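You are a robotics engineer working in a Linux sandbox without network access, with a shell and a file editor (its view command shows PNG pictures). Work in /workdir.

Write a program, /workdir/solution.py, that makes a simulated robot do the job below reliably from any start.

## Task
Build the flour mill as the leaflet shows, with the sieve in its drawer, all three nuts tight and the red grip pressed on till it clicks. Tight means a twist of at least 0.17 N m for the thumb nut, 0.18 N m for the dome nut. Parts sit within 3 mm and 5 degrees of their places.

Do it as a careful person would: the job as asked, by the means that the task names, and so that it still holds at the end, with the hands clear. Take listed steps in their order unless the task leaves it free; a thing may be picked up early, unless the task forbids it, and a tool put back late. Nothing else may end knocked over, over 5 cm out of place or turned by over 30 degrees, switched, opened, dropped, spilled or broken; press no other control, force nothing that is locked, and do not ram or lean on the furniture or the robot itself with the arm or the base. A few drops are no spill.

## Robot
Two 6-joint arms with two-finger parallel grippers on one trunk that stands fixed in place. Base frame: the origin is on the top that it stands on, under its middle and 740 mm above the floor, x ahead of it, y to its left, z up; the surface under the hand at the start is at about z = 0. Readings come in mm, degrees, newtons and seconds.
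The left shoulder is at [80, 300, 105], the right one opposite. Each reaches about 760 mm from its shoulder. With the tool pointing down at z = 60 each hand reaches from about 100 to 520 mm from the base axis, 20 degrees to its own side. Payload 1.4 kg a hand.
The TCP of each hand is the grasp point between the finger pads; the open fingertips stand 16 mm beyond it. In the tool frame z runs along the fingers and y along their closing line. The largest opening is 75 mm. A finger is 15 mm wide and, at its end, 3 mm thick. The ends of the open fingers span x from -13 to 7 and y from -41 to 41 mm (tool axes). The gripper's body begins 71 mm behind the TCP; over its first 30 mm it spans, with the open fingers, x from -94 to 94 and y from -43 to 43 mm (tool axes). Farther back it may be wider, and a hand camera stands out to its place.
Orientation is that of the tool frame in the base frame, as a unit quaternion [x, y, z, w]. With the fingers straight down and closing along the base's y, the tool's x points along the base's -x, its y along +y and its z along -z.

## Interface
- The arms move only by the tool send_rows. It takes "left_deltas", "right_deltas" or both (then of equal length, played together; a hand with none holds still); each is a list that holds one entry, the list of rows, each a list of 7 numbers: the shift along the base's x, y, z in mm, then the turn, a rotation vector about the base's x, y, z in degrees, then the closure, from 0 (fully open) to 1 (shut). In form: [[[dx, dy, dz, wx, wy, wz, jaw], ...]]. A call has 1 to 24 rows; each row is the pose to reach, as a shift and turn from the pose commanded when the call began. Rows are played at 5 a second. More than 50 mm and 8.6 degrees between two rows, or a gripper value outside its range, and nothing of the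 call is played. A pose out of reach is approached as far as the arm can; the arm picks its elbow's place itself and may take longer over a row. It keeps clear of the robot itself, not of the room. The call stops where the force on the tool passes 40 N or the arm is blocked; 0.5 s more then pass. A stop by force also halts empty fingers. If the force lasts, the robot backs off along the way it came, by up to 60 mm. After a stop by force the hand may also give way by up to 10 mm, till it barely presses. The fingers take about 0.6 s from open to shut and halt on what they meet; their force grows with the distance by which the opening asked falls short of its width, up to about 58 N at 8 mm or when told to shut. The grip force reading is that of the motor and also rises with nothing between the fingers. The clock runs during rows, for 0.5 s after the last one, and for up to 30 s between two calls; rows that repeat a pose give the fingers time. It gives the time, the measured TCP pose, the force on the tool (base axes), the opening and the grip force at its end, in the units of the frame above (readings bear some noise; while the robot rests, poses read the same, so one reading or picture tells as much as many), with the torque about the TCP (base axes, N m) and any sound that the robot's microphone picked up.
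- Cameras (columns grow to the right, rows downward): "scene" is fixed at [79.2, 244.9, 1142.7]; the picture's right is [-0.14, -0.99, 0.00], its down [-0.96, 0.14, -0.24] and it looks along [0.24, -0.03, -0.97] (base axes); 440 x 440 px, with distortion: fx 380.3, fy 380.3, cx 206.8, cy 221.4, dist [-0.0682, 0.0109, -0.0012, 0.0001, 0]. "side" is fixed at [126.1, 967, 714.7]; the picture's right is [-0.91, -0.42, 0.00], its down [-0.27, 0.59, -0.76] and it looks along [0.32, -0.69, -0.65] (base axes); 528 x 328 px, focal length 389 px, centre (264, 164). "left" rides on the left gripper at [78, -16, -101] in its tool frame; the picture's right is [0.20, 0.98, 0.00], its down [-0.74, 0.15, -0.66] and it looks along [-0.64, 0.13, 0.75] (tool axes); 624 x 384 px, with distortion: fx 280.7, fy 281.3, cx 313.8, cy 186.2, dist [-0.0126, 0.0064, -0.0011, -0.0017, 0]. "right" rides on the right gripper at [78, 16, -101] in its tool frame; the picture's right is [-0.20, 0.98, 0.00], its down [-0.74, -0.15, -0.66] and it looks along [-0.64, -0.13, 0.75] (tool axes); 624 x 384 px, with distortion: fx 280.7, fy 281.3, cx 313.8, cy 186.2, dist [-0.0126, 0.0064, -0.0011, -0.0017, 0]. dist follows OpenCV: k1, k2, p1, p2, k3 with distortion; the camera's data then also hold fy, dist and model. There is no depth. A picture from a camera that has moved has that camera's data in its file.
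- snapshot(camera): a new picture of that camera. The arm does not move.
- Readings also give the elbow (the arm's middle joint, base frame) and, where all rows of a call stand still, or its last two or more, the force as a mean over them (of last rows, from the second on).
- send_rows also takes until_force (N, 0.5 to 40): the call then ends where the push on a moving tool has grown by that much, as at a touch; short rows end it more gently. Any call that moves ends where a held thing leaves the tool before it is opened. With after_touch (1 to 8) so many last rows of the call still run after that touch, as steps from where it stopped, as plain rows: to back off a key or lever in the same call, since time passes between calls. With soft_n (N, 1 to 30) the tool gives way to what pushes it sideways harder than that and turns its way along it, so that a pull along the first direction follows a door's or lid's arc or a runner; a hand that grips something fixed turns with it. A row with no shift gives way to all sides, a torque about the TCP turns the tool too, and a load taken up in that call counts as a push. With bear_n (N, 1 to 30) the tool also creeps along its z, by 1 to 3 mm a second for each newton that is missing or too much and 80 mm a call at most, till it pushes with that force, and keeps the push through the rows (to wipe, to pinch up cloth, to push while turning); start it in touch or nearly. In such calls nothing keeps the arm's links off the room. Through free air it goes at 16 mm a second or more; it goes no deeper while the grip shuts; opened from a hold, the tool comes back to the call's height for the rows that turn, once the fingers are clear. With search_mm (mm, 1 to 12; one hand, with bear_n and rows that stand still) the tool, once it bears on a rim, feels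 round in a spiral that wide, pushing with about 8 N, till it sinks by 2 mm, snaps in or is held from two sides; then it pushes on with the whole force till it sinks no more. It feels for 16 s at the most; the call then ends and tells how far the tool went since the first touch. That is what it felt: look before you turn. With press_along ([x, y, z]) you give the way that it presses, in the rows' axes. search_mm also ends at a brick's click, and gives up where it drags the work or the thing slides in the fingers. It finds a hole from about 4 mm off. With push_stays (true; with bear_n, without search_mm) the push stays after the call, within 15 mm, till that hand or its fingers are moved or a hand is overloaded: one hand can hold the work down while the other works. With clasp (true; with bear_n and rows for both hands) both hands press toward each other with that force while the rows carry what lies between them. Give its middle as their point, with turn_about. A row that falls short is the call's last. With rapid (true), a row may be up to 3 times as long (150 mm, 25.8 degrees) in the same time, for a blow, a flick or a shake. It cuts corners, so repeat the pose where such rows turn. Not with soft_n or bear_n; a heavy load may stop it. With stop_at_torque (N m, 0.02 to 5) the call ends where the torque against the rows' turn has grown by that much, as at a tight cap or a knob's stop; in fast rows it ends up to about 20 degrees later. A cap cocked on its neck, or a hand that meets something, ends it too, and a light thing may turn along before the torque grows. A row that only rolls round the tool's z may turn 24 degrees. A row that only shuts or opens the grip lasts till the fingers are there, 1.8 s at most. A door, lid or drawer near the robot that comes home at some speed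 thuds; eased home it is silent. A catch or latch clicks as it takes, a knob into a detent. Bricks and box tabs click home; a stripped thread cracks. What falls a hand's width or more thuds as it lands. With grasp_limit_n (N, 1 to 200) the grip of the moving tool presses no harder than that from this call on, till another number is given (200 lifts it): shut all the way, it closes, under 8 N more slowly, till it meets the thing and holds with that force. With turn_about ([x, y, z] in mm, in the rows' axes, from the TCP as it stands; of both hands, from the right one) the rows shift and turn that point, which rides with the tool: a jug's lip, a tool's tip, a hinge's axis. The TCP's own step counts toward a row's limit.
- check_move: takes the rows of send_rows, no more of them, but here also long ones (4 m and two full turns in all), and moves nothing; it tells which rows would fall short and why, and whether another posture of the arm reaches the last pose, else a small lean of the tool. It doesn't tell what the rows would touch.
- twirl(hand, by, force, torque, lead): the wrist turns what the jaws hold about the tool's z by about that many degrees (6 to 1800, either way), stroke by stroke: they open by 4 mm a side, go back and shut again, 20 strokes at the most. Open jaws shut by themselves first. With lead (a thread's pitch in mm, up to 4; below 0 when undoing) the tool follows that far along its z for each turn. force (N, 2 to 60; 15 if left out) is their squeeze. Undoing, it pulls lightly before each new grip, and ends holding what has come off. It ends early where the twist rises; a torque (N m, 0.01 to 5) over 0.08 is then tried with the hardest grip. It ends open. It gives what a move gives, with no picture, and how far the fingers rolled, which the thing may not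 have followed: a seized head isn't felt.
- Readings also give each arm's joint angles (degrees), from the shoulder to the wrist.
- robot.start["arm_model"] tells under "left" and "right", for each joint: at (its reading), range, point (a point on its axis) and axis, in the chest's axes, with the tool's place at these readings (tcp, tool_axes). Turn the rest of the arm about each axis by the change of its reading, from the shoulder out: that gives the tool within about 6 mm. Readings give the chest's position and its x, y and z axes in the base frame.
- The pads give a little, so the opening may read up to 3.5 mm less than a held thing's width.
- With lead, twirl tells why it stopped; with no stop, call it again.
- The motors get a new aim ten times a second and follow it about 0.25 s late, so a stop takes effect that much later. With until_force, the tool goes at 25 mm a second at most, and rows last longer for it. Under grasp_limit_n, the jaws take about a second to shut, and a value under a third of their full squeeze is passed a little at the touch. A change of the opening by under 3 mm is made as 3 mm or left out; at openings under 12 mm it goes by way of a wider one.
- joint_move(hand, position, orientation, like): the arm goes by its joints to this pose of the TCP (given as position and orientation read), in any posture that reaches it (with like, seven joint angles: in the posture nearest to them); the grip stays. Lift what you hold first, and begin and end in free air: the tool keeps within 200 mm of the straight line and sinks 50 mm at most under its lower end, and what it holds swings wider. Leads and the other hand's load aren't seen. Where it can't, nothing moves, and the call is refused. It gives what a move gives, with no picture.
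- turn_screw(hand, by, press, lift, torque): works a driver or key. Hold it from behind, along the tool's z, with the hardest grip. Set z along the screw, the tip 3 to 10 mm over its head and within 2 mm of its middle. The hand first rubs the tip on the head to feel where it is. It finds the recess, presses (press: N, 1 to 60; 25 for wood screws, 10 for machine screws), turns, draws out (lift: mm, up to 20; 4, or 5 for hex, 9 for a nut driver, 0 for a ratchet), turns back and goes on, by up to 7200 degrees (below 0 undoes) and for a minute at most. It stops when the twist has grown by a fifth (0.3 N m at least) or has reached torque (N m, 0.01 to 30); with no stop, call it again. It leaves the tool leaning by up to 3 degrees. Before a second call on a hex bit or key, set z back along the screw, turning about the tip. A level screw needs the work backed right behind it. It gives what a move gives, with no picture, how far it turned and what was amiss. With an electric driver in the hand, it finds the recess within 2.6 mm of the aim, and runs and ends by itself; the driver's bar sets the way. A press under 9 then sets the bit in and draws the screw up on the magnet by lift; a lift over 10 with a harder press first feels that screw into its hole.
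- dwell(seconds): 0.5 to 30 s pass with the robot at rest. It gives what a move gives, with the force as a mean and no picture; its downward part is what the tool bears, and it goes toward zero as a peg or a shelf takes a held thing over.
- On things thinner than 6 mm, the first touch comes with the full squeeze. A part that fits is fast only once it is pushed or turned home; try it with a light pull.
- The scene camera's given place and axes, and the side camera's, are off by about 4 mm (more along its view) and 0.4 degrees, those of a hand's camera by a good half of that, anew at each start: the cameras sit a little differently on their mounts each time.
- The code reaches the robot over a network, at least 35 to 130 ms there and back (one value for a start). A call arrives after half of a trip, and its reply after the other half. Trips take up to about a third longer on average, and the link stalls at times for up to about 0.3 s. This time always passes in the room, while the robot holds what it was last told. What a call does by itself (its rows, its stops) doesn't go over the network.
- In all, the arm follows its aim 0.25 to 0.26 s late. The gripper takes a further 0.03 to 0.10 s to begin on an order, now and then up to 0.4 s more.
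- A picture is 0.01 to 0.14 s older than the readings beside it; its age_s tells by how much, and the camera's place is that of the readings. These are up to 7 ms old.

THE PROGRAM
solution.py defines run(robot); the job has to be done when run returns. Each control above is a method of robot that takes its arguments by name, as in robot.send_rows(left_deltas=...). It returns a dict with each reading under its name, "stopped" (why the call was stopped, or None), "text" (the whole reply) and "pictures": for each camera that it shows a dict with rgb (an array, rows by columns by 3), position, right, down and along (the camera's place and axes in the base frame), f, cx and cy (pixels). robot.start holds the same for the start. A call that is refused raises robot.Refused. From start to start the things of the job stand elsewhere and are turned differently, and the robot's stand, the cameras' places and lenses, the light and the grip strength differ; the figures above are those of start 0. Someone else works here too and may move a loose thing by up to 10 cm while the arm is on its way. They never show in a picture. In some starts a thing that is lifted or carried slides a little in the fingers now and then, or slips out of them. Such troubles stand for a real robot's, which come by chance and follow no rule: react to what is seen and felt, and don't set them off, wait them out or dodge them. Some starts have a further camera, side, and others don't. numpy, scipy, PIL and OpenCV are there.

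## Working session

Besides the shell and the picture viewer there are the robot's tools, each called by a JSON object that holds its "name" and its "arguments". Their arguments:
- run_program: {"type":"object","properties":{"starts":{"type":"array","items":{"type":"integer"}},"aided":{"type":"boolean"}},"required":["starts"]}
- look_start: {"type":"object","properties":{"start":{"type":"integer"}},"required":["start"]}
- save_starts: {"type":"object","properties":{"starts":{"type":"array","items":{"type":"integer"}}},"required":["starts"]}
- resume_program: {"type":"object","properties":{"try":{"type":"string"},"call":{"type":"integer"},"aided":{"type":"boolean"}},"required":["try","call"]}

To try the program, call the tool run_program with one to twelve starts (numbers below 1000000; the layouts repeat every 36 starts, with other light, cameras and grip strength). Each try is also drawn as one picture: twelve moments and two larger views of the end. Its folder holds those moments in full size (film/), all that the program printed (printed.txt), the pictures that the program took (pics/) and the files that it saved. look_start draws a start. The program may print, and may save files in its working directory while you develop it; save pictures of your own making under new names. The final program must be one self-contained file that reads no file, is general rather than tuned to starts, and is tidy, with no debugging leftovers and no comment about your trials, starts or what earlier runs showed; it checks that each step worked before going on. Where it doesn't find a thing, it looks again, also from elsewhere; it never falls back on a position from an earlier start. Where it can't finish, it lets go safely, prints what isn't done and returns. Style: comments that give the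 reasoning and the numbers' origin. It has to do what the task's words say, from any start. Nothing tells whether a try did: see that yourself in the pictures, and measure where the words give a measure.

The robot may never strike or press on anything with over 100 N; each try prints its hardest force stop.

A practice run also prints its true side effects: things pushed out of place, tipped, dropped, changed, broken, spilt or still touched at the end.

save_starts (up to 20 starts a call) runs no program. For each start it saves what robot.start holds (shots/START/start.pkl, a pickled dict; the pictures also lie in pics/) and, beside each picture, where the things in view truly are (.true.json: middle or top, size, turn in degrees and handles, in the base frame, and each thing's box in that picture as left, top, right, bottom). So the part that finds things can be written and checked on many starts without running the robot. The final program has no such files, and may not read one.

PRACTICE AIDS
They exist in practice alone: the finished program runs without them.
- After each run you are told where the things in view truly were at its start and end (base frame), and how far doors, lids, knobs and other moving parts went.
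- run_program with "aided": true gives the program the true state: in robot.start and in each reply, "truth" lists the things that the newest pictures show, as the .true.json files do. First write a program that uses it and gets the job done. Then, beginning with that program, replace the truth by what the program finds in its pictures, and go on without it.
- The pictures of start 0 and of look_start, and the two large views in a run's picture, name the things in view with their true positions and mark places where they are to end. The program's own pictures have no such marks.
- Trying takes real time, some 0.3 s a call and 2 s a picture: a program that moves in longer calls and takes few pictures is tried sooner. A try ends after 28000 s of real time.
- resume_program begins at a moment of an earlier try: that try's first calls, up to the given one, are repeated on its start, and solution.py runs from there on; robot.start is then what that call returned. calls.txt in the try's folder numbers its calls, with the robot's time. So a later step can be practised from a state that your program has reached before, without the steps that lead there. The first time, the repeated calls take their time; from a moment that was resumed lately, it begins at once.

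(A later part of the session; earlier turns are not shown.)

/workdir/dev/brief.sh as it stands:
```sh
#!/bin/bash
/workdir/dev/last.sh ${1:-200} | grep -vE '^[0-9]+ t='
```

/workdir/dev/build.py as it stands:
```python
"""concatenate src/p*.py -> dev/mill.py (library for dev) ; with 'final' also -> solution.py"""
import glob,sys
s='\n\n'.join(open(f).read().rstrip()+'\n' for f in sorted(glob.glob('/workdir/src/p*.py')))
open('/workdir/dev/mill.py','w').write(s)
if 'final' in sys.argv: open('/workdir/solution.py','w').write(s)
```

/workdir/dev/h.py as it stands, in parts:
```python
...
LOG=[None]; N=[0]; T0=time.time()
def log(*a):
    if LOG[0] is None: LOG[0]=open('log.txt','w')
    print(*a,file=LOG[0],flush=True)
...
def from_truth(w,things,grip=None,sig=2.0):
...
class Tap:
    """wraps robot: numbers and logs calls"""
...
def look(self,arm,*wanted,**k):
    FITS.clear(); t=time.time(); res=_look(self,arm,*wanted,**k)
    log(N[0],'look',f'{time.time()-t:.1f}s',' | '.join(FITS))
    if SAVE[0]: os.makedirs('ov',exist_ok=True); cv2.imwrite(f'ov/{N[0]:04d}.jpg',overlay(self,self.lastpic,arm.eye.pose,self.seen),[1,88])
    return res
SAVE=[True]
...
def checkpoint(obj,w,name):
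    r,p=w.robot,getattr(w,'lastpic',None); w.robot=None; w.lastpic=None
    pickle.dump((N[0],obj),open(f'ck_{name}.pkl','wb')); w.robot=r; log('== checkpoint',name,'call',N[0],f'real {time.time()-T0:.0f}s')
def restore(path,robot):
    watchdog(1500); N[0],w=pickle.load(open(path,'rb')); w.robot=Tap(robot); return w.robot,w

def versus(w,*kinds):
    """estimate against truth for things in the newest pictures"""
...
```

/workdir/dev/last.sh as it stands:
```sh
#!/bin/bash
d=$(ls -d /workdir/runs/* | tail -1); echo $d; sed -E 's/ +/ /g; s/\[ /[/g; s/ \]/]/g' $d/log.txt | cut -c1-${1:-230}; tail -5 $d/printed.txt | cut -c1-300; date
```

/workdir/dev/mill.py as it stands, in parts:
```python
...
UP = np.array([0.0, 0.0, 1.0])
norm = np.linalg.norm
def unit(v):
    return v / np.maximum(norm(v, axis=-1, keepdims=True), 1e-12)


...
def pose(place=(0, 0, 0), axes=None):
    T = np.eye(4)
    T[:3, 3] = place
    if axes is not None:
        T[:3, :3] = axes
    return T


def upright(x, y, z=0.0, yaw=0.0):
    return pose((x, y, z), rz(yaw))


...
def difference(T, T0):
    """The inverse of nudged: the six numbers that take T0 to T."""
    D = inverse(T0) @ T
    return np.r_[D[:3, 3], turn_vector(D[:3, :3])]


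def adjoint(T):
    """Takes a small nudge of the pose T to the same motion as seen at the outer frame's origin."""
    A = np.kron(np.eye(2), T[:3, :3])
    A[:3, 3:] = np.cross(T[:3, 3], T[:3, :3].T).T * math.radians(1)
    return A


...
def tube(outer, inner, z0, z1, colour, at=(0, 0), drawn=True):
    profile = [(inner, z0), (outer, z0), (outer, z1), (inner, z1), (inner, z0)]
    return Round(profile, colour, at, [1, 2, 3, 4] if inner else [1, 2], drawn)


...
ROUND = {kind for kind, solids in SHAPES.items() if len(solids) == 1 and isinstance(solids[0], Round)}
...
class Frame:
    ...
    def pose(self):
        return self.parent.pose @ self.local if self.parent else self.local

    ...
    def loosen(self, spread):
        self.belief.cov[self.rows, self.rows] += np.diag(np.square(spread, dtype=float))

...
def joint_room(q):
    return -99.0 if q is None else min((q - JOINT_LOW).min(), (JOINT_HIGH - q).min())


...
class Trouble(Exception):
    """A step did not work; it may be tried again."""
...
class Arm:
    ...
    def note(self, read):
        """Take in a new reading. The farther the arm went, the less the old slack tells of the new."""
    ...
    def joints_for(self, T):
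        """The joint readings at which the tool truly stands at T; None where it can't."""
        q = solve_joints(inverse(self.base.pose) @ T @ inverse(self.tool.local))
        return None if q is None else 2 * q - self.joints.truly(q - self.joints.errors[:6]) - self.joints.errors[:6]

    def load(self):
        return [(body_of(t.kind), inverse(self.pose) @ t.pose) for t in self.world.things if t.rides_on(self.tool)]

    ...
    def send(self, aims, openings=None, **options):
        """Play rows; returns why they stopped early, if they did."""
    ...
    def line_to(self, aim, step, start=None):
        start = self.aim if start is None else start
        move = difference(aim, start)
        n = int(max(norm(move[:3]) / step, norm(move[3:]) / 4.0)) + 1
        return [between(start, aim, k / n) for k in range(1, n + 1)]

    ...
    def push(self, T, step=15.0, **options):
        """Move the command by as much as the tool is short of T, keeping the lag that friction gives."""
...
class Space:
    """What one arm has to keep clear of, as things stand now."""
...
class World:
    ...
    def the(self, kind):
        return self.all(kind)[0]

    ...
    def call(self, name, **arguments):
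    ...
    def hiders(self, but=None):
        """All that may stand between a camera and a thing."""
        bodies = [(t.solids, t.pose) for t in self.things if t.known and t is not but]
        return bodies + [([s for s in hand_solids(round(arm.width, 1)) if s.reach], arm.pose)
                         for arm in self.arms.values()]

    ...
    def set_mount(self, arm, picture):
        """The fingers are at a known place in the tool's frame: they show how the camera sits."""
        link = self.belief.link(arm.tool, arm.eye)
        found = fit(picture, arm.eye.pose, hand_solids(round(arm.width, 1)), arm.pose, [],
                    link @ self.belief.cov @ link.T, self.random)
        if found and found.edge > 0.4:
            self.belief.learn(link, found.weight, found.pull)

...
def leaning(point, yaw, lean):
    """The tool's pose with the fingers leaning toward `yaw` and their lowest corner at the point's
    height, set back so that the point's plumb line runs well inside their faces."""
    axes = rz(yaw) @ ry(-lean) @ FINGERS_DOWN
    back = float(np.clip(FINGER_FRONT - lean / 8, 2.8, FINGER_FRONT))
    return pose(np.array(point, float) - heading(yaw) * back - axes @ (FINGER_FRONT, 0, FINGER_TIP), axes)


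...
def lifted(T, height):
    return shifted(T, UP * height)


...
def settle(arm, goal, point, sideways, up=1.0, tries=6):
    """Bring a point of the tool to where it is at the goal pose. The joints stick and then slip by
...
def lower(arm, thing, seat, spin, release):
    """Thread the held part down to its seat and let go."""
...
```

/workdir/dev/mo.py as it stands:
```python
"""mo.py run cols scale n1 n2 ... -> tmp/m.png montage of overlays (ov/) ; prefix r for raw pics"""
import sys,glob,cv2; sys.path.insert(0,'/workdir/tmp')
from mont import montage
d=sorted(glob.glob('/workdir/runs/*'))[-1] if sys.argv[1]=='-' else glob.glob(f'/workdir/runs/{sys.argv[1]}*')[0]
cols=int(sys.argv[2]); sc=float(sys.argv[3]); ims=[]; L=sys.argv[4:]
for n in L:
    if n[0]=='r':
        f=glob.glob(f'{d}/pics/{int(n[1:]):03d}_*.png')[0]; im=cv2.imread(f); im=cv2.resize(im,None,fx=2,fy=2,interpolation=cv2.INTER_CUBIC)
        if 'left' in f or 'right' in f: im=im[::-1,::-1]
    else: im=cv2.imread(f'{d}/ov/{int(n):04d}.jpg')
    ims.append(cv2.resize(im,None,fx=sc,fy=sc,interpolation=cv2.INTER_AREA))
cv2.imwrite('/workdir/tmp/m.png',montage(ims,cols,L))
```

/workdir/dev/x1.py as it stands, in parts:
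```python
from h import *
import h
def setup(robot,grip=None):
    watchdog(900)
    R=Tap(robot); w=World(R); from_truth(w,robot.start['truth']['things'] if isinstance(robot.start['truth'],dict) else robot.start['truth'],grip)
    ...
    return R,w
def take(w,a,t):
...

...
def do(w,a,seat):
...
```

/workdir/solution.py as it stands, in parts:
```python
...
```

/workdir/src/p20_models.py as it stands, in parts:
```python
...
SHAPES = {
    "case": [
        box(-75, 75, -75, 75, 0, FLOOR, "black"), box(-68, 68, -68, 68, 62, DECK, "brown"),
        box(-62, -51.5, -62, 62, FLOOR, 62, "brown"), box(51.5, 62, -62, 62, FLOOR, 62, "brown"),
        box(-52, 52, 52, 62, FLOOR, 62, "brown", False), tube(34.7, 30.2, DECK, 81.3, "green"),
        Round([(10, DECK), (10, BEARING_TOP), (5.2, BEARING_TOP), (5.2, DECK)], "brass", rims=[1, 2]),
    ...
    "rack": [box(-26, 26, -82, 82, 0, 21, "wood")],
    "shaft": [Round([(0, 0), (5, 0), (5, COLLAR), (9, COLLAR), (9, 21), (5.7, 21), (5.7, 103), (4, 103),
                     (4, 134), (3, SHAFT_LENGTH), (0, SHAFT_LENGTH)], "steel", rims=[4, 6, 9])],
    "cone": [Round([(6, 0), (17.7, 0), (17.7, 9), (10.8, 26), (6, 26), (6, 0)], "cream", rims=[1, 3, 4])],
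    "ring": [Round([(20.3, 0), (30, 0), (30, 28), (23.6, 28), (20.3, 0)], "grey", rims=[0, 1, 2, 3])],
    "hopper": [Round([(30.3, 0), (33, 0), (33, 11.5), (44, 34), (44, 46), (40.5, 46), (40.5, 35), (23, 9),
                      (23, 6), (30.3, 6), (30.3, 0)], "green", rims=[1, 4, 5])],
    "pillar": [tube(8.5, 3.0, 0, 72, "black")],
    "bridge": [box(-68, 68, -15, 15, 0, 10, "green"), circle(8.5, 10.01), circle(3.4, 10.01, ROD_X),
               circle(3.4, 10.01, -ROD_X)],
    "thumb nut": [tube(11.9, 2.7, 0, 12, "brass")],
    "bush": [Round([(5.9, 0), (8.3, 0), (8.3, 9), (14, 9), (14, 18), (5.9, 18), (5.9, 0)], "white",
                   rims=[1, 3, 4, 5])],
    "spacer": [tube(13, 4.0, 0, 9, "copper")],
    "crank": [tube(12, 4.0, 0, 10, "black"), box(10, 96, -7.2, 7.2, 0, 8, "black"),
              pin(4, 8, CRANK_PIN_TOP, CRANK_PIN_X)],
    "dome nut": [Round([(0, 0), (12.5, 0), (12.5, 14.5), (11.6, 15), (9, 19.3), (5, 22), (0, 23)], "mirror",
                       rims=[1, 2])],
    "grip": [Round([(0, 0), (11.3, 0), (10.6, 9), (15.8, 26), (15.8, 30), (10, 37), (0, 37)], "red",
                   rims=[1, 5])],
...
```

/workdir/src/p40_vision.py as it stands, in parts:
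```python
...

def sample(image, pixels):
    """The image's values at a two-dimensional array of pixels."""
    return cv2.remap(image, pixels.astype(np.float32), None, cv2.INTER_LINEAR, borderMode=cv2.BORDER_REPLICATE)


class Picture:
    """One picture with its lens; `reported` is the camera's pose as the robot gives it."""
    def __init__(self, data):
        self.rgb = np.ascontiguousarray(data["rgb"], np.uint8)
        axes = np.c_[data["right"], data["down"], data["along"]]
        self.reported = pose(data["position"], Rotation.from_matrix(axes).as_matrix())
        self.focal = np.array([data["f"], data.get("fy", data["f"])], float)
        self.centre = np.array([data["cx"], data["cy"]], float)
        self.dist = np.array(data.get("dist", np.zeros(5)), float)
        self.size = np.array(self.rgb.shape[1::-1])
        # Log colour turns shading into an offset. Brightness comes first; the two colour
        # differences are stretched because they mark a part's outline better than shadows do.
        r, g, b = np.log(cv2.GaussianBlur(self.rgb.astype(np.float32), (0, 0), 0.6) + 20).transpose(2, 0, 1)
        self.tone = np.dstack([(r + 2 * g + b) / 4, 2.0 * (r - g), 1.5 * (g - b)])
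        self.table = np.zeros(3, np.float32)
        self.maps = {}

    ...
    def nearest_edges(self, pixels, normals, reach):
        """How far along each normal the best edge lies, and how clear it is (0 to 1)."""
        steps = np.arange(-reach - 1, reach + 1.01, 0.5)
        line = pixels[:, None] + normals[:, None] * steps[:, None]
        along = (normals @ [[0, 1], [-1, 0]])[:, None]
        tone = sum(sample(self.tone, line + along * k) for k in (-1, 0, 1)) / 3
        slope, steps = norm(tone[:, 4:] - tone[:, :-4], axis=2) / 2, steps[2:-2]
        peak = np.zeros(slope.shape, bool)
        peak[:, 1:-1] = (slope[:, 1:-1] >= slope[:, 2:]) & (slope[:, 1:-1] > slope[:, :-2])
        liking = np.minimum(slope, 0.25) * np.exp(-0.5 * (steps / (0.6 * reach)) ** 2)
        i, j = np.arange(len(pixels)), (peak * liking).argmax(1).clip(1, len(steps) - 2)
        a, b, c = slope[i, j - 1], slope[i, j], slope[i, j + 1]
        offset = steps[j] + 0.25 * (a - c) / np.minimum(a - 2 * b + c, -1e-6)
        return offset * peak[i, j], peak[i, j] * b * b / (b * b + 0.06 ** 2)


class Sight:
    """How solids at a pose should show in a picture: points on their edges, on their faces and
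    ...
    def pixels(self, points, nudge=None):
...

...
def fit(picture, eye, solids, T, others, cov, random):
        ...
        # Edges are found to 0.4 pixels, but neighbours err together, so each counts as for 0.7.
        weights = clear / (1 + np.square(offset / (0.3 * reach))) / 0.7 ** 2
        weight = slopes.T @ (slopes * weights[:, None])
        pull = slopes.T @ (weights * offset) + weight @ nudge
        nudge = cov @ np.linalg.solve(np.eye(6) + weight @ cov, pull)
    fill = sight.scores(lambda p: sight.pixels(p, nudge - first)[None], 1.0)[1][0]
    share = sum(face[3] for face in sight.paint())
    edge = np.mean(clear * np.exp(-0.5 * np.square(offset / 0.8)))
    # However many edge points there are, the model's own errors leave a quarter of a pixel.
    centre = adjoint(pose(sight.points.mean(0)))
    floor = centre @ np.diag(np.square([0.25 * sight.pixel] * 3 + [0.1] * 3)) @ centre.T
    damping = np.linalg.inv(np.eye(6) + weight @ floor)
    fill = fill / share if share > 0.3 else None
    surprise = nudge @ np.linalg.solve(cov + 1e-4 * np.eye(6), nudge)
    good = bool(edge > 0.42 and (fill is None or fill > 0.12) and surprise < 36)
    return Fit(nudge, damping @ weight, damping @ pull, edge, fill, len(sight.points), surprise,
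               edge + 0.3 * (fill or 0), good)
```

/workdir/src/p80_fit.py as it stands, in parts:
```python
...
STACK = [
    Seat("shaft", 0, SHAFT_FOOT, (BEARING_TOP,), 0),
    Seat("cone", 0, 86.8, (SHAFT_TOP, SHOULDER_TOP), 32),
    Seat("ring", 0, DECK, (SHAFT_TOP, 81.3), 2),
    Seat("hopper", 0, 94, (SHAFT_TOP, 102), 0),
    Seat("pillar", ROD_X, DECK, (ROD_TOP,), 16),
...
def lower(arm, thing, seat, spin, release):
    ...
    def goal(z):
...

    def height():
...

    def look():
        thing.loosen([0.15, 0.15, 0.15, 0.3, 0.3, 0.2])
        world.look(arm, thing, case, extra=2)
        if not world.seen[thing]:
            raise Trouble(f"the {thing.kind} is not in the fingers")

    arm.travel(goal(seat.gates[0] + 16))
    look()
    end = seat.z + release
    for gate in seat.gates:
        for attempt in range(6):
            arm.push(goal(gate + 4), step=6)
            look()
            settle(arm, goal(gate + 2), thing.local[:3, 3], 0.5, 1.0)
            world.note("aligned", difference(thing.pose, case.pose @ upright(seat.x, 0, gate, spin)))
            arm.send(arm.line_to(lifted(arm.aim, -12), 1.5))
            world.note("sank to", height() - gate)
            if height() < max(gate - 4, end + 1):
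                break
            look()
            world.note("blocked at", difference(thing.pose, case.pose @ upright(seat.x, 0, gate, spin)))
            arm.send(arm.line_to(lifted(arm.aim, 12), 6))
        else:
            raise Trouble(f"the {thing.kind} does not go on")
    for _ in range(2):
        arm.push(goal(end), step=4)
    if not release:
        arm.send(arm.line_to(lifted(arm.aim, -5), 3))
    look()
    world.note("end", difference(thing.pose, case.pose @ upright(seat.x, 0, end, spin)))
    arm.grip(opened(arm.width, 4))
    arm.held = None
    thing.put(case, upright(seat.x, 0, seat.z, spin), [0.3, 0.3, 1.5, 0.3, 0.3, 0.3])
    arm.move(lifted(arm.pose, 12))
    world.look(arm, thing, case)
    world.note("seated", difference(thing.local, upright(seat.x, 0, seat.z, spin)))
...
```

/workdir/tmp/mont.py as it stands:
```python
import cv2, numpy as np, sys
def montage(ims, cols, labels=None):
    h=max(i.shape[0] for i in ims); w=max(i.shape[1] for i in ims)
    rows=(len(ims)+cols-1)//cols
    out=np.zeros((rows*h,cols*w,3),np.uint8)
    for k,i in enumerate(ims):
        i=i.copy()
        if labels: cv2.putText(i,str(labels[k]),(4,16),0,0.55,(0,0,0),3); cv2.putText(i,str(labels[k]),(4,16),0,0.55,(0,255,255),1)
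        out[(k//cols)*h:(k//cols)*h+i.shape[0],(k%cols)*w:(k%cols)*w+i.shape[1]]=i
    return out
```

```bash
/workdir/dev/last.sh 420 | tail -n +16
```

```text
206 t=276 l 13 d [43.2 104.8 150.6 0.9 -1. 5.7] j1.00 got [45.1 105. 153.3] [0.4 -1.6 5.8] z 261.5 w 16.5 57.9 F [-1.5 0.2 -0.6] M [-0.02, -0.01, 0.01] 
207 look 0.8s case n33 e0.45 f-1.00 s0 d0.2 | pillar n140 e0.76 f0.53 s4 d0.6 | spacer n45 e0.62 f0.40 s0 d0.8
208 t=277 l 2 d [-1.5 -0.5 -10. -0. -0.2 -0.3] j1.00 got [-1.8 0.2 -11.7] [0.2 0.4 -0.4] z 249.8 w 16.5 58.4 F [1.2 -0.1 1.] M [0.0, 0.05, -0.01] 
209 look 0.7s case n26 e0.56 f-1.00 s1 d0.5 | pillar n139 e0.76 f0.55 s3 d0.4 | spacer n45 e0.61 f0.41 s0 d0.3
== checkpoint p call 209 real 68s
210 t=279 l 2 d [0.6 -1.2 -0.2 -0. 0. -0.] j1.00 got [-0.1 -0.9 0.1] [0. -0. -0.1] z 249.9 w 16.5 57.9 F [-0.7 -0.1 -0.6] M [-0.01, 0.01, -0.01] 
211 t=280 l 2 d [0.6 -0.3 -0.5 -0. 0. -0.] j1.00 got [0. 0. 0.] [0. 0. 0.] z 249.9 w 16.5 57.5 F [-0.4 0.2 -1.4] M [-0.02, 0.0, -0.02] 
212 t=281 l 2 d [0.6 -0.3 -0.5 -0. 0. -0.] j1.00 got [0.6 0. 1.2] [-0.1 -0.3 0.1] z 251.1 w 16.5 58.4 F [0. 1.3 -0.3] M [-0.01, 0.04, -0.03] 
 off [0.2 0.4 3.6 0.1 0.2 0.1]
213 t=283 l 8 d [0. -0. -12. 0. 0. 0.] j1.00 got [1.3 -2. -12.8] [-0. 0.1 -0.3] z 238.3 w 16.5 58.2 F [2. -0.1 0.2] M [0.0, -0.02, -0.01] 
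 off [2.4 -0.5 -9.2 0. 0.3 -0.1]
214 look 0.8s case n20 e0.45 f-1.00 s2 d0.8 | pillar n136 e0.76 f0.51 s1 d0.2 | spacer n45 e0.59 f0.39 s0 d0.2
 off [2.2 0.3 -9.4 0. 0.4 0.]
215 t=285 l 3 d [-1.5 1.8 13.4 -0.1 0.1 -0.2] j1.00 got [-2.9 1.7 15.3] [-0.1 -0.5 0.1] z 253.6 w 16.5 57.8 F [-0.6 -0.4 -1.1] M [-0.01, -0.04, 0.02] 
216 look 0.8s case n26 e0.56 f-1.00 s1 d0.6 | pillar n136 e0.75 f0.52 s1 d0.1 | spacer n45 e0.61 f0.41 s1 d0.6
 off [-0.2 -0.4 5.9 0.2 -0.1 0.1]
217 t=286 l 2 d [2.3 -0.8 -3.9 -0. 0. -0.] j1.00 got [2. -0.9 -0.9] [-0. -0.1 -0.1] z 252.7 w 16.5 58.1 F [-0.8 -0.1 -0.3] M [0.0, -0.01, 0.0] 
218 t=287 l 2 d [0.4 0.4 -3.2 0. 0. 0.] j1.00 got [0.6 0.4 -6.2] [0.1 0.5 0.1] z 246.5 w 16.5 57.8 F [0.2 -0.5 1.4] M [0.0, 0.01, -0.02] 
219 t=288 l 2 d [0.4 -0.2 3. 0. 0. 0.] j1.00 got [0.2 0.1 1.4] [-0.1 -0.2 0.] z 247.9 w 16.5 57.8 F [-1.9 0.3 -1.8] M [0.01, -0.02, -0.03] 
220 t=289 l 2 d [-0. -0.1 1.1 -0. 0. -0.] j1.00 got [0.7 0.3 1.6] [-0. 0. 0.1] z 249.5 w 16.5 58.1 F [-2.9 0.2 -2.9] M [-0.03, -0.04, 0.03] 
221 t=290 l 2 d [-0.5 -0.3 -0. -0. 0. -0.] j1.00 got [-0.4 -0.6 0.2] [0. -0. -0.1] z 249.7 w 16.5 57.7 F [-0.9 0.4 -1.4] M [0.02, 0.01, 0.04] 
 off [2.6 0.6 2.2 0.2 0.1 0.1]
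222 t=303 l 2 d [0. 0. 0. 0. 0. 0.] j1.00 {'bear_n': 6, 'search_mm': 4, 'press_along': [0, 0, -1]} got [-0.4 0.2 -81.1] [0.2 0.5 0.] z 168.6 w 16.5 58.0 F [2.4 -0.5 1.6] M [0.02, -0.03, 0.0] 
time: 303.0
 off [1.8 0.4 -79.1 0. 0.5 0.2]
223 look 1.0s case BAD n36 e0.42 f0.66 s0 d0.4 | hopper n305 e0.62 f0.53 s7 d1.8 | rack n46 e0.50 f0.68 s2 d0.8 | pillar WIDE n40 e0.79 f0.35 s2 d2.6
 off [4.2 0. -80.9 0.2 0.5 0.4]
224 t=307 l 12 d [-3.3 3.7 86.5 -0.5 -0.2 -0.5] j1.00 got [-3. 3. 87.5] [-0.5 -0.4 -0.2] z 256.1 w 16.5 58.3 F [-1.4 -0.4 -1.] M [0.02, 0.0, 0.05] 
225 look 0.8s case n26 e0.58 f-1.00 s0 d0.4 | pillar n135 e0.80 f0.49 s2 d1.9 | spacer n45 e0.63 f0.42 s1 d1.0
 off [-1.6 -0.3 7.8 -0.1 0.3 -0.1]
226 t=308 l 2 d [1. 1.5 -5.8 0. -0. 0.] j1.00 got [1.8 1.5 -7.3] [0.2 0.2 -0.3] z 248.8 w 16.5 58.3 F [2.7 -1.2 3.1] M [0.03, 0.05, 0.02] 
227 t=309 l 2 d [-1. -0.1 1.5 -0. 0. -0.] j1.00 got [-0.1 0.1 -0.1] [0. 0.1 0.1] z 248.7 w 16.5 57.9 F [-0.1 -0.7 0.2] M [0.01, -0.01, 0.04] 
228 t=310 l 2 d [-0.7 -0.2 1.6 -0. 0. -0.] j1.00 got [-0.6 0.1 0.2] [0. 0. 0.] z 248.9 w 16.5 57.8 F [0.2 0.2 0.1] M [0.04, 0.0, 0.03] 
229 t=311 l 2 d [-0.1 -0.2 1. -0. 0. -0.] j1.00 got [-0.6 0.2 2.] [0. 0. 0.] z 250.9 w 16.5 57.2 F [0. 0.3 -1.5] M [-0.01, -0.02, 0.02] 
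230 t=312 l 2 d [0.3 -0.4 -0.4 -0. 0. -0.] j1.00 got [0. 0. 0.1] [0. 0. 0.] z 251.0 w 16.5 58.0 F [0.2 0.5 -1.] M [0.02, -0.01, 0.04] 
231 t=313 l 2 d [0.3 -0.4 -0.5 -0. 0. -0.] j1.00 got [0. -0.7 0.7] [-0. -0.3 -0.1] z 251.7 w 16.5 57.7 F [0.2 0.1 -1.5] M [-0.02, 0.0, 0.04] 
 off [-1.6 1.2 3.4 0.1 0.4 -0.4]
232 t=324 l 2 d [0. 0. 0. 0. 0. 0.] j1.00 {'bear_n': 6, 'search_mm': 4, 'press_along': [0, 0, -1]} got [2.3 -2.4 -77.] [-0.6 -0.2 -0.2] z 174.7 w 16.5 58.4 F [1.4 -0.3 2.7] M [0.01, -0.04, -0.04] ['the left tool went since the first touch: [4.4, -3.5, -72.1]'] 
time: 324.4
 off [2.6 0.6 -73.8 -0.3 -0.1 -0.5]
233 look 1.0s case BAD n24 e0.31 f0.50 s7 d1.9 | hopper n275 e0.66 f0.60 s5 d1.7 | rack n43 e0.50 f0.67 s1 d0.7 | pillar n52 e0.73 f0.36 s1 d0.1
 off [2.7 -0.5 -74. -0.4 -0.2 -0.3]
234 t=328 l 11 d [-1.8 1.7 79.8 0.4 0. 0.4] j1.00 got [-3.6 1.5 79.3] [0.3 0.7 0.1] z 254.0 w 16.5 57.7 F [-1. 1. -1.9] M [-0.02, -0.02, -0.03] 
235 look 0.9s case n26 e0.58 f-1.00 s0 d0.1 | pillar n136 e0.79 f0.48 s0 d0.1 | spacer n45 e0.64 f0.39 s1 d1.1
 off [-2.4 -1. 5.5 -0.6 0.4 -0.4]
236 t=329 l 2 d [0.4 -2.3 -3.5 -0. 0. -0.] j1.00 got [1. -0.5 -1.6] [0.3 -0.2 -0.] z 252.4 w 16.5 57.7 F [-0.2 0.2 0.5] M [-0.04, 0.02, 0.0] 
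237 t=330 l 2 d [-0.7 -2. -2.3 -0. 0. -0.] j1.00 got [-0.5 -2.2 -5.2] [0.1 0.5 0.1] z 247.2 w 16.5 58.2 F [0.9 0.1 1.6] M [0.0, 0.02, -0.04] 
238 t=331 l 2 d [-0.9 0.3 3. -0.3 -0.9 0.4] j1.00 got [-0.5 0.8 2.5] [-0.1 -0.8 0.4] z 249.7 w 16.5 57.6 F [1.2 -0.1 0.8] M [-0.02, 0.03, -0.03] 
239 t=332 l 2 d [-0.2 -0.5 0.3 -0. 0. -0.] j1.00 got [0.4 -0.5 0.1] [-0. -0.1 0.] z 249.8 w 16.5 58.0 F [1.5 0.1 0.3] M [0.02, 0.03, -0.03] 
240 t=333 l 2 d [-0.5 -0.1 0.3 -0. 0. -0.] j1.00 got [-0.3 -0.9 0.3] [0. 0. 0.] z 250.1 w 16.5 58.0 F [0.8 0.6 0.9] M [0.01, 0.02, -0.03] 
241 t=334 l 2 d [-0.3 0.5 0.1 0. 0. 0.] j1.00 got [-1. 0.9 0.6] [-0. -0.1 0.] z 250.7 w 16.5 58.1 F [1.6 0.3 0.8] M [0.04, 0.04, 0.0] 
 off [-1.1 -2.5 2.5 0.1 -0. 0.1]
242 t=344 l 2 d [0. 0. 0. 0. 0. 0.] j1.00 {'bear_n': 6, 'search_mm': 4, 'press_along': [0, 0, -1]} got [3.5 -0.4 -75.7] [-0.1 -0.7 0.1] z 175.0 w 16.4 58.3 F [2.6 -0.5 2.9] M [-0.02, 0.02, 0.02] ['the left tool went since the first touch: [5.2, -1.1, -71.6]'] 
time: 344.3
 off [3. -0.1 -73.4 0.5 -0.6 0.3]
243 look 1.1s case n25 e0.61 f0.55 s1 d0.5 | hopper n279 e0.63 f0.56 s3 d0.7 | rack n44 e0.53 f0.66 s2 d0.7 | pillar n57 e0.78 f0.43 s0 d0.1
 off [3.3 0.3 -73.6 0.4 -0.6 0.6]
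244 t=348 l 11 d [-1.4 2.2 79.4 0. 0.8 -0.6] j1.00 got [-5.5 2. 75.1] [0.4 1.6 -0.4] z 250.1 w 16.4 57.9 F [-0.6 0.7 -0.7] M [-0.02, -0.03, 0.02] 
245 look 1.0s case n23 e0.48 f-1.00 s0 d0.2 | pillar n136 e0.74 f0.51 s2 d0.3 | spacer n45 e0.64 f0.43 s1 d1.0
 off [-5. -2.7 1.7 -0.3 0.9 -0.1]
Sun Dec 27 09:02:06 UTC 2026
```

```bash
cd /workdir; export PYTHONPATH=$PYTHONPATH:/workdir/tmp:/workdir/dev:/workdir/src OMP_NUM_THREADS=1
python - <<'E'
import json
for t in json.load(open('/workdir/shots/0/pics/000_scene.true.json'))['things']: print(t['name'],t['size'],t['foot_top_z'],{k:v for k,v in t.items() if k not in('name','size','foot_top_z','centre','yaw','tilt','box')} or '')
E
grep -n "def nearest\|def edge\|log(" dev/p10_old.py dev/ba1.py dev/shape.py | head; cat dev/t1.py; cat runs/016_start0/pics/$(ls runs/016_start0/pics | head -1)| head -40; ls runs/016_start0/pics | tr '\n' ' '
```

```text
mill case [150.0, 150.0, 170.0] [0.0, 170.0] 
flour drawer [120.0, 141.0, 48.0] [0.0, 48.0] 
flour sieve [87.0, 105.0, 19.0] [0.0, 19.0] 
mill shaft [18.0, 18.0, 135.0] [5.0, 140.0] 
grinding cone [36.0, 36.0, 26.0] [0.0, 26.0] 
grinding ring [60.0, 60.0, 28.0] [0.0, 28.0] 
mill hopper [88.0, 88.0, 46.0] [0.0, 46.0] 
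pillar [18.0, 17.0, 72.0] [5.0, 77.0] 
pillar [18.0, 17.0, 72.0] [5.0, 77.0] 
bridge bar [136.0, 30.0, 10.0] [0.0, 10.0] 
bearing bush [28.0, 28.0, 18.0] [0.0, 18.0] 
copper spacer [26.0, 26.0, 9.0] [0.0, 9.0] 
crank [108.0, 24.0, 24.0] [0.0, 24.0] 
thumb nut [25.0, 24.0, 12.0] [0.0, 12.0] 
thumb nut [25.0, 24.0, 12.0] [0.0, 12.0] 
dome nut [26.0, 26.0, 23.0] [0.0, 23.0] 
dev/p10_old.py:124:    def edges(self, eye, gap):
dev/p10_old.py:162:    def edges(self, eye, gap):
dev/p10_old.py:254:        r, g, b = np.log(cv2.GaussianBlur(self.rgb.astype(np.float32), (0, 0), 0.6) + 20).transpose(2, 0, 1)
dev/ba1.py:9:def edges(solids,e,gap):
"""replay run 006 through the estimator"""
from h import *
import h
L=pickle.load(open('/workdir/runs/006_start9/log.pkl','rb'))+pickle.load(open('/workdir/runs/007_start9/log.pkl','rb'))[1:]
class Fake:
    start=L[0][2]; Refused=RuntimeError; r=None
    def snapshot(s,camera): return s.r
    def send_rows(s): return s.r
R=Fake(); w=World(R); from_truth(w,json.load(open('/workdir/shots/9/pics/000_scene.true.json'))['things'],(374.5,-305.4))
for s,a in w.arms.items(): w.set_mount(a,Picture(R.start['pictures'][s])); print(difference(a.eye.local,a.mount))
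for i,(n,k,r) in enumerate(L[1:]):
    R.r=r; N[0]=i
    if n=='send_rows': w.call(n)
    elif n=='snapshot' and k['camera'] in w.arms: w.look(w.arms[k['camera']])
for a in w.arms.values(): print(a.joints.errors.round(2).tolist(),difference(a.base.local,a.origin),difference(a.eye.local,a.mount))
{"position": [260.6, 155.6, 189.1], "right": [0.4847, 0.8606, -0.1559], "down": [0.3335, -0.017, 0.9426], "along": [0.8086, -0.509, -0.2952], "f": 280.7, "cx": 313.8, "cy": 186.2, "fy": 281.3, "dist": [-0.0126, 0.0064, -0.0011, -0.0017, 0], "model": "radial", "age_s": 0.034}234_left.json 234_left.png 236_left.json 236_left.png 238_left.json 238_left.png 242_left.json 242_left.png 244_left.json 244_left.png 247_left.json 247_left.png 249_left.json 249_left.png 254_left.json 254_left.png 256_left.json 256_left.png 264_left.json 264_left.png 266_left.json 266_left.png 275_left.json 275_left.png 277_left.json 277_left.png 286_left.json 286_left.png 288_left.json 288_left.png 
```

```bash
cd /workdir; export PYTHONPATH=$PYTHONPATH:/workdir/tmp:/workdir/dev:/workdir/src OMP_NUM_THREADS=1
python - <<'E'
p='src/p40_vision.py'; s=open(p).read()
old=s[s.index("        r, g, b = np.log(cv2"):s.index("        self.table = np.zeros(3")]
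s=s.replace(old,'''        self.light = cv2.GaussianBlur(self.rgb.astype(np.float32), (0, 0), 0.6) + 20
        self.tone = np.log(self.light) @ TONE_MIX
''')
s=s.replace('''

def sample(''','''TONE_MIX = np.array([(0.25, 0.5, 0.25), (2.0, -2.0, 0), (0, 1.5, -1.5)], np.float32).T


def sample(''')
s=s.replace('''        tone = sum(sample(self.tone, line + along * k) for k in (-1, 0, 1)) / 3
''','''        # The logarithm would shift a blurred edge toward its dark side, so here it is made linear.
        light = sum(sample(self.light, line + along * k) for k in (-1, 0, 1))
        tone = light / light.mean(1, keepdims=True) @ TONE_MIX
''')
open(p,'w').write(s)
E
python dev/build.py
cat > dev/t2.py <<'E'
"""replay 006/007, then the mean outward offset of silhouette edges for each kind (mm)"""
from h import *
import h,collections
h.SAVE[0]=False; h.LOG[0]=open('/dev/null','w')
L=pickle.load(open('/workdir/runs/006_start9/log.pkl','rb'))+pickle.load(open('/workdir/runs/007_start9/log.pkl','rb'))[1:]
class Fake:
    start=L[0][2]; Refused=RuntimeError; r=None
    def snapshot(s,camera): return s.r
    def send_rows(s): return s.r
R=Fake(); w=World(R); from_truth(w,json.load(open('/workdir/shots/9/pics/000_scene.true.json'))['things'],(374.5,-305.4))
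for s,a in w.arms.items(): w.set_mount(a,Picture(R.start['pictures'][s]))
D=collections.defaultdict(list); E=collections.defaultdict(list)
for i,(n,k,r) in enumerate(L[1:]):
    R.r=r; N[0]=i
    if n=='send_rows': w.call(n)
    elif n=='snapshot' and k['camera'] in w.arms:
        a=w.arms[k['camera']]; w.look(a,extra=8); pic=w.lastpic
        for t,ok in w.seen.items():
            if ok is None or t.kind not in ROUND: continue
            s=Sight(pic,a.eye.pose,t.solids,t.pose,w.hiders(t))
            if s.pixel>0.8 or len(s.points)<20: continue
            px=s.pixels(s.points); off,cl=pic.nearest_edges(px,s.normals,2.5)
            E[t.kind].append(np.mean(cl*np.exp(-.5*(off/.8)**2)))
            side=unit(np.cross(s.eye,UP)); r=np.hypot(*s.points[:,:2].T); lat=s.points@side
            sel=(np.abs(lat)>.93*r)&(cl>.4)
            out=np.sign(((s.pixels(s.points+np.outer(np.sign(lat),side))-px)*s.normals).sum(1))
            for rr in np.unique((r[sel]/2).round()):
                m=sel&((r/2).round()==rr)
                if (lat[m]>0).sum()>1 and (lat[m]<0).sum()>1: D[t.kind,round(r[m].mean())].append(s.pixel*(np.median((off*out)[m&(lat>0)])+np.median((off*out)[m&(lat<0)]))/2)
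for k in sorted(D): print(k,len(D[k]),'dr %.2f +- %.2f'%(np.median(D[k]),np.std(D[k])))
print({k:round(float(np.median(v)),2) for k,v in E.items()})
E
python dev/t2.py
```

```text
('bush', 6) 7 dr 0.24 +- 0.13
('bush', 8) 2 dr 0.91 +- 0.01
('bush', 14) 7 dr 0.11 +- 0.04
('cone', 6) 8 dr 0.29 +- 0.08
('cone', 11) 8 dr -0.16 +- 0.10
('cone', 12) 2 dr 0.42 +- 0.02
('cone', 14) 2 dr 0.57 +- 0.03
('cone', 16) 2 dr 0.76 +- 0.03
('cone', 18) 4 dr 0.14 +- 0.10
('grip', 10) 5 dr 0.05 +- 0.10
('grip', 11) 1 dr 0.34 +- 0.00
('grip', 12) 3 dr 0.25 +- 0.09
('grip', 14) 3 dr 0.64 +- 0.04
('grip', 16) 3 dr -0.10 +- 0.17
('hopper', 33) 1 dr 0.05 +- 0.00
('hopper', 40) 1 dr 0.05 +- 0.00
('hopper', 44) 1 dr -0.29 +- 0.00
('pillar', 3) 2 dr 0.14 +- 0.03
('pillar', 8) 6 dr 0.22 +- 0.18
('ring', 20) 1 dr -0.90 +- 0.00
('ring', 24) 4 dr 0.37 +- 0.06
('ring', 30) 4 dr -0.26 +- 0.06
('shaft', 4) 4 dr -0.50 +- 0.29
('shaft', 6) 4 dr 0.24 +- 0.10
('shaft', 9) 4 dr -0.26 +- 0.02
('spacer', 4) 3 dr -0.02 +- 0.09
('spacer', 13) 5 dr -0.15 +- 0.13
('thumb nut', 3) 2 dr 0.67 +- 0.19
('thumb nut', 12) 6 dr 0.19 +- 0.10
{'cone': 0.68, 'spacer': 0.83, 'pillar': 0.65, 'bush': 0.81, 'ring': 0.55, 'grip': 0.71, 'thumb nut': 0.68, 'hopper': 0.78, 'shaft': 0.57}
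```

```bash
cd /workdir; export PYTHONPATH=$PYTHONPATH:/workdir/tmp:/workdir/dev:/workdir/src OMP_NUM_THREADS=1
python - <<'E'
p='src/p20_models.py'; s=open(p).read()
for a,b in (('(17.7, 0), (17.7, 9), (10.8, 26)','(17.9, 0), (17.9, 10.5), (10.9, 26)'),('tube(8.5, 3.0, 0, 72','tube(8.7, 3.2, 0, 72'),('tube(11.9, 2.7','tube(12.1, 3.2'),
  ('(30, 0), (30, 28), (23.6, 28)','(29.8, 0), (29.8, 28), (23.9, 28)'),('(44, 34), (44, 46)','(43.8, 34), (43.8, 46)'),('tube(13, 4.0, 0, 9','tube(12.9, 4.1, 0, 9'),
  ('(12.5, 0), (12.5, 14.5)','(12.8, 0), (12.8, 14.5)'),('(10.6, 9), (15.8, 26), (15.8, 30)','(10.6, 9), (15.8, 24.5), (15.8, 30)'),('(5.7, 21), (5.7, 103)','(5.9, 22), (5.9, 103)'),('(9, 21)','(9, 22)')):
    assert a in s,a; s=s.replace(a,b)
open(p,'w').write(s)
p='src/p40_vision.py'; s=open(p).read()
old=s[s.index("    # However many edge points"):s.index("    damping =")]
s=s.replace(old,'''    # However many edge points there are, the model's own errors leave a quarter of a pixel. And as its
    # size may be 0.3 mm off, the size of its image tells the distance only roughly.
    middle = sight.points.mean(0)
    centre, far = adjoint(pose(middle)), np.r_[middle - sight.eye, 0, 0, 0]
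    far *= 0.3 / norm(sight.points - middle, axis=1).mean()
    floor = centre @ (np.diag(np.square([0.25 * sight.pixel] * 3 + [0.1] * 3)) + np.outer(far, far)) @ centre.T
''')
open(p,'w').write(s)
p='src/p80_fit.py'; s=open(p).read()
i=s.index('    for gate in seat.gates:'); j=s.index('    for _ in range(2):\n        arm.push(goal(end)')
s=s[:i]+'''    for gate in seat.gates:
        def through():
            return height() < max(gate - 4, end + 1.5)

        for attempt in range(4):
            if through():
                break
            arm.push(goal(gate + 5), step=6)
            look()
            settle(arm, goal(gate + 2.5), thing.local[:3, 3], 0.6, 1.5)
            world.note("aligned", difference(thing.pose, case.pose @ upright(seat.x, 0, gate, spin)))
            arm.send(arm.line_to(lifted(arm.aim, -10), 1.5))
            world.note("sank to", difference(thing.pose, case.pose @ upright(seat.x, 0, gate, spin)))
            if not through():
                arm.send([arm.aim] * 2, bear_n=5, search_mm=4, press_along=[0, 0, -1])
                world.note("searched", difference(thing.pose, case.pose @ upright(seat.x, 0, gate, spin)))
        if not through():
            raise Trouble(f"the {thing.kind} does not go on")
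'''+s[j:]
s=s.replace("thing.loosen([0.15, 0.15, 0.15, 0.3, 0.3, 0.2])","thing.loosen([0.1, 0.1, 0.1, 0.3, 0.3, 0.2])")
open(p,'w').write(s)
s=open('dev/h.py').read()
s=s.replace("w.robot=Tap(robot); return","w.robot=Tap(robot)\n    for t in w.things: t.solids=SHAPES[t.kind]\n    return")
open('dev/h.py','w').write(s)
E
python dev/build.py
cat > solution.py <<'E'
import sys; sys.path.insert(0,'/workdir/dev')
from x1 import *
def run(robot):
    R,w=restore('/workdir/runs/015_start0/ck_hopper1.pkl',robot); a=w.arms['left']; case=w.the('case')
    for n,seat in enumerate(STACK[4:7]):
        do(w,a,seat); checkpoint(w,w,seat.kind+str(n))
E
```

```text
(no output)
```

{"name": "resume_program", "arguments": {"try": "015_start0", "call": 192, "aided": true}}

```text
start 0: the program ran to its end; ended at 381 s after 90 calls; force stops 0; side effects: none; picture: runs/017_start0/film.png
truly, at the start (base frame, mm): mill case middle [398.0, 226.0, 85.0], turned -91.0 degrees; flour drawer middle [185.0, 432.0, 24.0], turned 13.0 degrees; flour sieve middle [353.0, 386.0, 10.0], turned 175.0 degrees; mill shaft middle [480.0, 94.0, 72.0], turned -89.0 degrees; grinding cone middle [227.0, 244.0, 13.0], turned 120.0 degrees; grinding ring middle [264.0, 83.0, 14.0], turned 20.0 degrees; mill hopper middle [476.0, -16.0, 23.0], turned -91.0 degrees; pillar middle [368.0, 91.0, 41.0], turned -89.0 degrees; pillar middle [424.0, 93.0, 41.0], turned -89.0 degrees; bridge bar middle [390.0, 584.0, 5.0], turned 3.0 degrees; bearing bush middle [154.0, 114.0, 9.0], turned 124.0 degrees; copper spacer middle [450.0, -101.0, 5.0], turned -49.0 degrees; crank middle [607.0, 546.0, 12.0], turned 104.0 degrees; thumb nut middle [309.0, 2.0, 6.0], turned -82.0 degrees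; thumb nut middle [372.0, -57.0, 6.0], turned -23.0 degrees; dome nut middle [208.0, -104.0, 12.0], turned -16.0 degrees
truly, at the end (base frame, mm): mill case middle [377.0, 239.0, 85.0], turned -52.0 degrees; flour drawer middle [185.0, 432.0, 24.0], turned 13.0 degrees; flour sieve middle [345.0, 395.0, 10.0], turned 172.0 degrees; mill shaft middle [377.0, 239.0, 132.0], turned -65.0 degrees; grinding cone middle [376.0, 239.0, 100.0], turned 111.0 degrees; grinding ring middle [377.0, 239.0, 88.0], turned 115.0 degrees; mill hopper middle [378.0, 239.0, 117.0], turned -81.0 degrees; pillar middle [411.0, 195.0, 110.0], turned -82.0 degrees; pillar middle [342.0, 283.0, 110.0], turned -87.0 degrees; bridge bar middle [377.0, 239.0, 151.0], turned -52.0 degrees; bearing bush middle [154.0, 114.0, 9.0], turned 124.0 degrees; copper spacer middle [450.0, -101.0, 5.0], turned -49.0 degrees; crank middle [607.0, 546.0, 12.0], turned 104.0 degrees; thumb nut middle [309.0, 2.0, 6.0], turned -82.0 degrees; thumb nut middle [372.0, -57.0, 6.0], turned -23.0 degrees; dome nut middle [208.0, -104.0, 12.0], turned -16.0 degrees
```

```bash
/workdir/dev/brief.sh
```

```text
/workdir/runs/017_start0
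plan pillar [3.7 0.1 3.6] lean 30 (45, (15, np.float64(16.0))) 1.8s
195 look 1.0s rack n155 e0.64 f0.35 s4 d1.4 | pillar n106 e0.78 f0.38 s4 d0.7 | pillar n95 e0.79 f0.37 s1 d0.3
197 look 0.9s rack n245 e0.59 f0.49 s5 d1.0 | pillar n127 e0.78 f0.37 s1 d0.5
199 look 1.0s rack n266 e0.66 f0.43 s8 d1.0 | pillar n137 e0.80 f0.32 s2 d0.4
205 look 1.0s pillar n105 e0.82 f0.25 s3 d0.4
207 look 1.0s pillar n145 e0.86 f0.31 s2 d1.3
209 look 1.1s case BAD n24 e0.30 f-1.00 s6 d2.6 | pillar n143 e0.70 f0.53 s3 d1.1 | spacer n45 e0.77 f0.43 s2 d2.1
211 look 1.0s case n24 e0.58 f-1.00 s0 d0.2 | pillar n142 e0.70 f0.54 s5 d1.3 | spacer n45 e0.78 f0.43 s0 d0.6
 * aligned [-0.2 0.2 1.8 -0.2 1. 0.1]
 * sank to [-0.6 0.8 -7.1 -0.1 0.8 0.1]
215 look 1.0s case BAD n32 e0.41 f0.62 s1 d0.6 | hopper n311 e0.75 f0.48 s8 d1.6 | rack n44 e0.46 f0.64 s2 d0.9 | pillar WIDE n38 e0.72 f0.34 s3 d2.0
 * end [0.5 -0. -0.9 0.5 1.4 0.]
218 look 1.0s case n40 e0.45 f-1.00 s3 d0.7 | rack n48 e0.61 f0.66 s1 d0.6 | pillar n56 e0.45 f0.46 s1 d0.3 | pillar n82 e0.80 f0.24 s1 d0.3
 * seated [0. -0.1 0.1 0.2 0.1 0.]
 truth case [377.0, 239.0, 85.0] [0.0, 170.0] yaw -52.0 tilt 0 | est [376.7 238.8 0.] yaw -52.3 lean 0.0
 truth pillar [411.0, 195.0, 110.0] [74.0, 146.0] yaw -82.0 tilt 0 | est [410.8 194.4 74.1] yaw -37.3 lean 0.2
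 truth pillar [424.0, 93.0, 41.0] [5.0, 77.0] yaw -89.0 tilt 0 | est [423.8 93.3 5.] yaw -89.0 lean 0.0
== checkpoint pillar0 call 219 real 30s
plan pillar [3. 0.1 2.9] lean 30 (60, (30, np.float64(12.0))) 2.1s
222 look 1.3s pillar n139 e0.64 f0.57 s3 d0.7 | pillar n100 e0.80 f0.47 s5 d1.0 | spacer n59 e0.75 f0.38 s0 d0.5
224 look 1.1s rack n189 e0.70 f0.44 s4 d0.9 | pillar n126 e0.77 f0.41 s2 d0.4
226 look 0.7s rack n234 e0.70 f0.51 s7 d0.8 | pillar n136 e0.77 f0.46 s2 d0.3
229 look 0.9s pillar n101 e0.83 f0.32 s4 d0.8
231 look 0.8s pillar n141 e0.85 f0.43 s0 d0.5
233 look 1.3s case n86 e0.61 f0.79 s3 d1.4 | pillar n141 e0.74 f0.60 s11 d1.4 | rack n41 e0.63 f0.59 s3 d1.1 | hopper n137 e0.70 f0.51 s6 d0.7
235 look 1.0s case n82 e0.65 f0.83 s2 d0.6 | pillar n141 e0.76 f0.56 s5 d0.7 | rack n37 e0.59 f0.54 s2 d0.6 | hopper n155 e0.70 f0.48 s4 d0.5
 * aligned [0.8 0.1 2.5 0.1 0.6 -0.]
 * sank to [0.6 0.9 -6.9 0. 0.7 0.1]
245 look 1.7s case n396 e0.64 f0.73 s2 d0.7 | hopper n221 e0.63 f0.48 s7 d0.7 | pillar WIDE n124 e0.72 f0.51 s7 d3.6 | rack n93 e0.60 f0.32 s12 d1.5
 * end [0.2 -0.6 1.3 0.2 -2.4 -0.2]
248 look 1.3s case n341 e0.63 f0.76 s6 d1.0 | hopper n276 e0.66 f0.43 s5 d0.8 | rack n63 e0.57 f0.30 s1 d0.3 | pillar WIDE n157 e0.69 f0.65 s5 d2.1
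 * seated [-0.1 -0.6 1.3 0.6 -2.9 -0.]
 truth case [377.0, 239.0, 85.0] [0.0, 170.0] yaw -52.0 tilt 0 | est [376.6 238.8 0.] yaw -52.3 lean 0.0
 truth pillar [411.0, 195.0, 110.0] [74.0, 146.0] yaw -82.0 tilt 0 | est [410.6 194.3 74.5] yaw -37.3 lean 0.1
 truth pillar [342.0, 283.0, 110.0] [74.0, 146.0] yaw -87.0 tilt 0 | est [342.1 282.5 75.3] yaw -22.3 lean 2.9
== checkpoint pillar1 call 249 real 65s
plan bridge [1.4 0.7 0.8] lean 35 (0, (0, np.float64(0.0))) 0.2s
252 look 1.1s bridge n268 e0.80 f0.66 s9 d1.6 | crank n131 e0.55 f0.62 s3 d1.1
254 look 0.9s bridge n310 e0.78 f0.55 s7 d1.4 | crank n108 e0.55 f0.64 s1 d0.6
256 look 1.0s bridge n383 e0.67 f0.59 s2 d0.8 | crank n80 e0.58 f0.60 s1 d0.2
259 look 1.0s bridge n358 e0.69 f0.58 s1 d0.4
261 look 1.2s bridge n358 e0.70 f0.54 s0 d0.1
264 look 1.3s bridge n359 e0.68 f0.59 s3 d0.2 | rack n23 e0.49 f0.53 s0 d0.7
266 look 1.0s bridge n359 e0.69 f0.62 s1 d0.1 | hopper n126 e0.79 f0.58 s1 d0.9 | rack n22 e0.48 f0.40 s0 d0.1
 * aligned [-0.1 0.3 3.7 0. 0.3 0.1]
 * sank to [-0.6 -0.8 -6.5 -0. 0.4 -0.1]
270 look 1.6s case n51 e0.76 f0.69 s1 d0.4 | bridge n333 e0.67 f0.64 s4 d0.7 | hopper n207 e0.73 f0.57 s1 d0.5 | rack BAD n36 e0.33 f0.35 s3 d0.7
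 * aligned [-0.5 -0.1 3.4 0.1 0.4 -0.1]
 * sank to [0.1 -0.1 -4.8 0.4 0.2 -0.]
278 look 1.2s case n152 e0.68 f0.82 s9 d2.0 | bridge n309 e0.65 f0.64 s11 d0.8 | hopper n322 e0.65 f0.47 s13 d1.2 | rack BAD n60 e0.42 f0.18 s3 d0.7
 * end [0.8 0.2 -0.2 1. -0.2 -0.1]
281 look 1.2s case n115 e0.69 f0.82 s8 d1.0 | bridge n335 e0.66 f0.68 s3 d0.5 | hopper n301 e0.69 f0.47 s5 d0.6 | rack BAD n56 e0.38 f0.23 s4 d0.7
 * seated [0.1 -0. 0. 0.3 -0.1 0.]
 truth case [377.0, 239.0, 85.0] [0.0, 170.0] yaw -52.0 tilt 0 | est [376.6 238.8 0.] yaw -52.3 lean 0.0
 truth bridge [377.0, 239.0, 151.0] [146.0, 156.0] yaw -52.0 tilt 0 | est [376.6 238.7 146.] yaw -52.3 lean 0.3
== checkpoint bridge2 call 282 real 101s
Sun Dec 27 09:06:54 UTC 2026
```

```bash
cd /workdir; export PYTHONPATH=$PYTHONPATH:/workdir/tmp:/workdir/dev:/workdir/src OMP_NUM_THREADS=1
cat > tmp/off.py <<'E'
from x1 import *
h.LOG[0]=sys.stdout
N[0],w=pickle.load(open('/workdir/runs/017_start0/ck_bridge2.pkl','rb')); a=w.arms['left']; case=w.the('case')
sp=Space(a)
for x in (56,-56):
  for lean in (15,20,25,30,35,40):
    G=leaning((0,0,2.2),0,lean); row=[]
    for spin in range(-60,150,10):
        qs=[a.joints_for(case.pose@upright(x,0,z,spin)@G) for z in (159,178)]
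        room=min(joint_room(q) for q in qs)
        row.append('  . ' if room<3 else '%4.0f'%min(sp.gap(q,32) for q in qs))
    print(x,lean,*row,sep='')
print(list(range(-60,150,10)))
E
python tmp/off.py
```

```text
5615  .   .   .   .   .    4   5   5   4   5   4   5   4   4   5  .   .   .   .   .   . 
5620  .   .   .   .    5   4   5   4   5   4   5   4   5   5   5   4  .   .   .   .   . 
5625  .   .   .    4   5   5   5   4   5   4   5   4   4   5   4   5   5  .   .   .   . 
5630  .   .   .    4   4   5   4   5   4   4   4   4   4   5   4   5   5  .   .   .   . 
5635  .   .   .    5   4   5   4   5   4   4   4   4   4   5   4   5   4  .   .   .   . 
5640  .   .   .    5   4   5   4   5   4   5   3   5   4   5   4   5   4  .   .   .   . 
-5615  .   .   .   .   .    4   5   5   5   5   4   5   5   5   5   4   5   4  .   .   . 
-5620  .   .   .   .    4   4   5   4   4   4   5   4   4   5   5   4   5   5  .   .   . 
-5625  .   .   .   .    5   5   5   4   4   4   5   5   4   5   5   5   4   5   4  .   . 
-5630  .   .   .   .    4   5   4   5   5   4   4   5   5   5   5   5   4   5   4  .   . 
-5635  .   .   .   .    4   5   4   5   4   4   4   5   5   5   4   5   4   5   4  .   . 
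-5640  .   .   .   .    4   5   4   5   4   4   4   4   5   5   4   5   4   5   5  .   . 
[-60, -50, -40, -30, -20, -10, 0, 10, 20, 30, 40, 50, 60, 70, 80, 90, 100, 110, 120, 130, 140]
```

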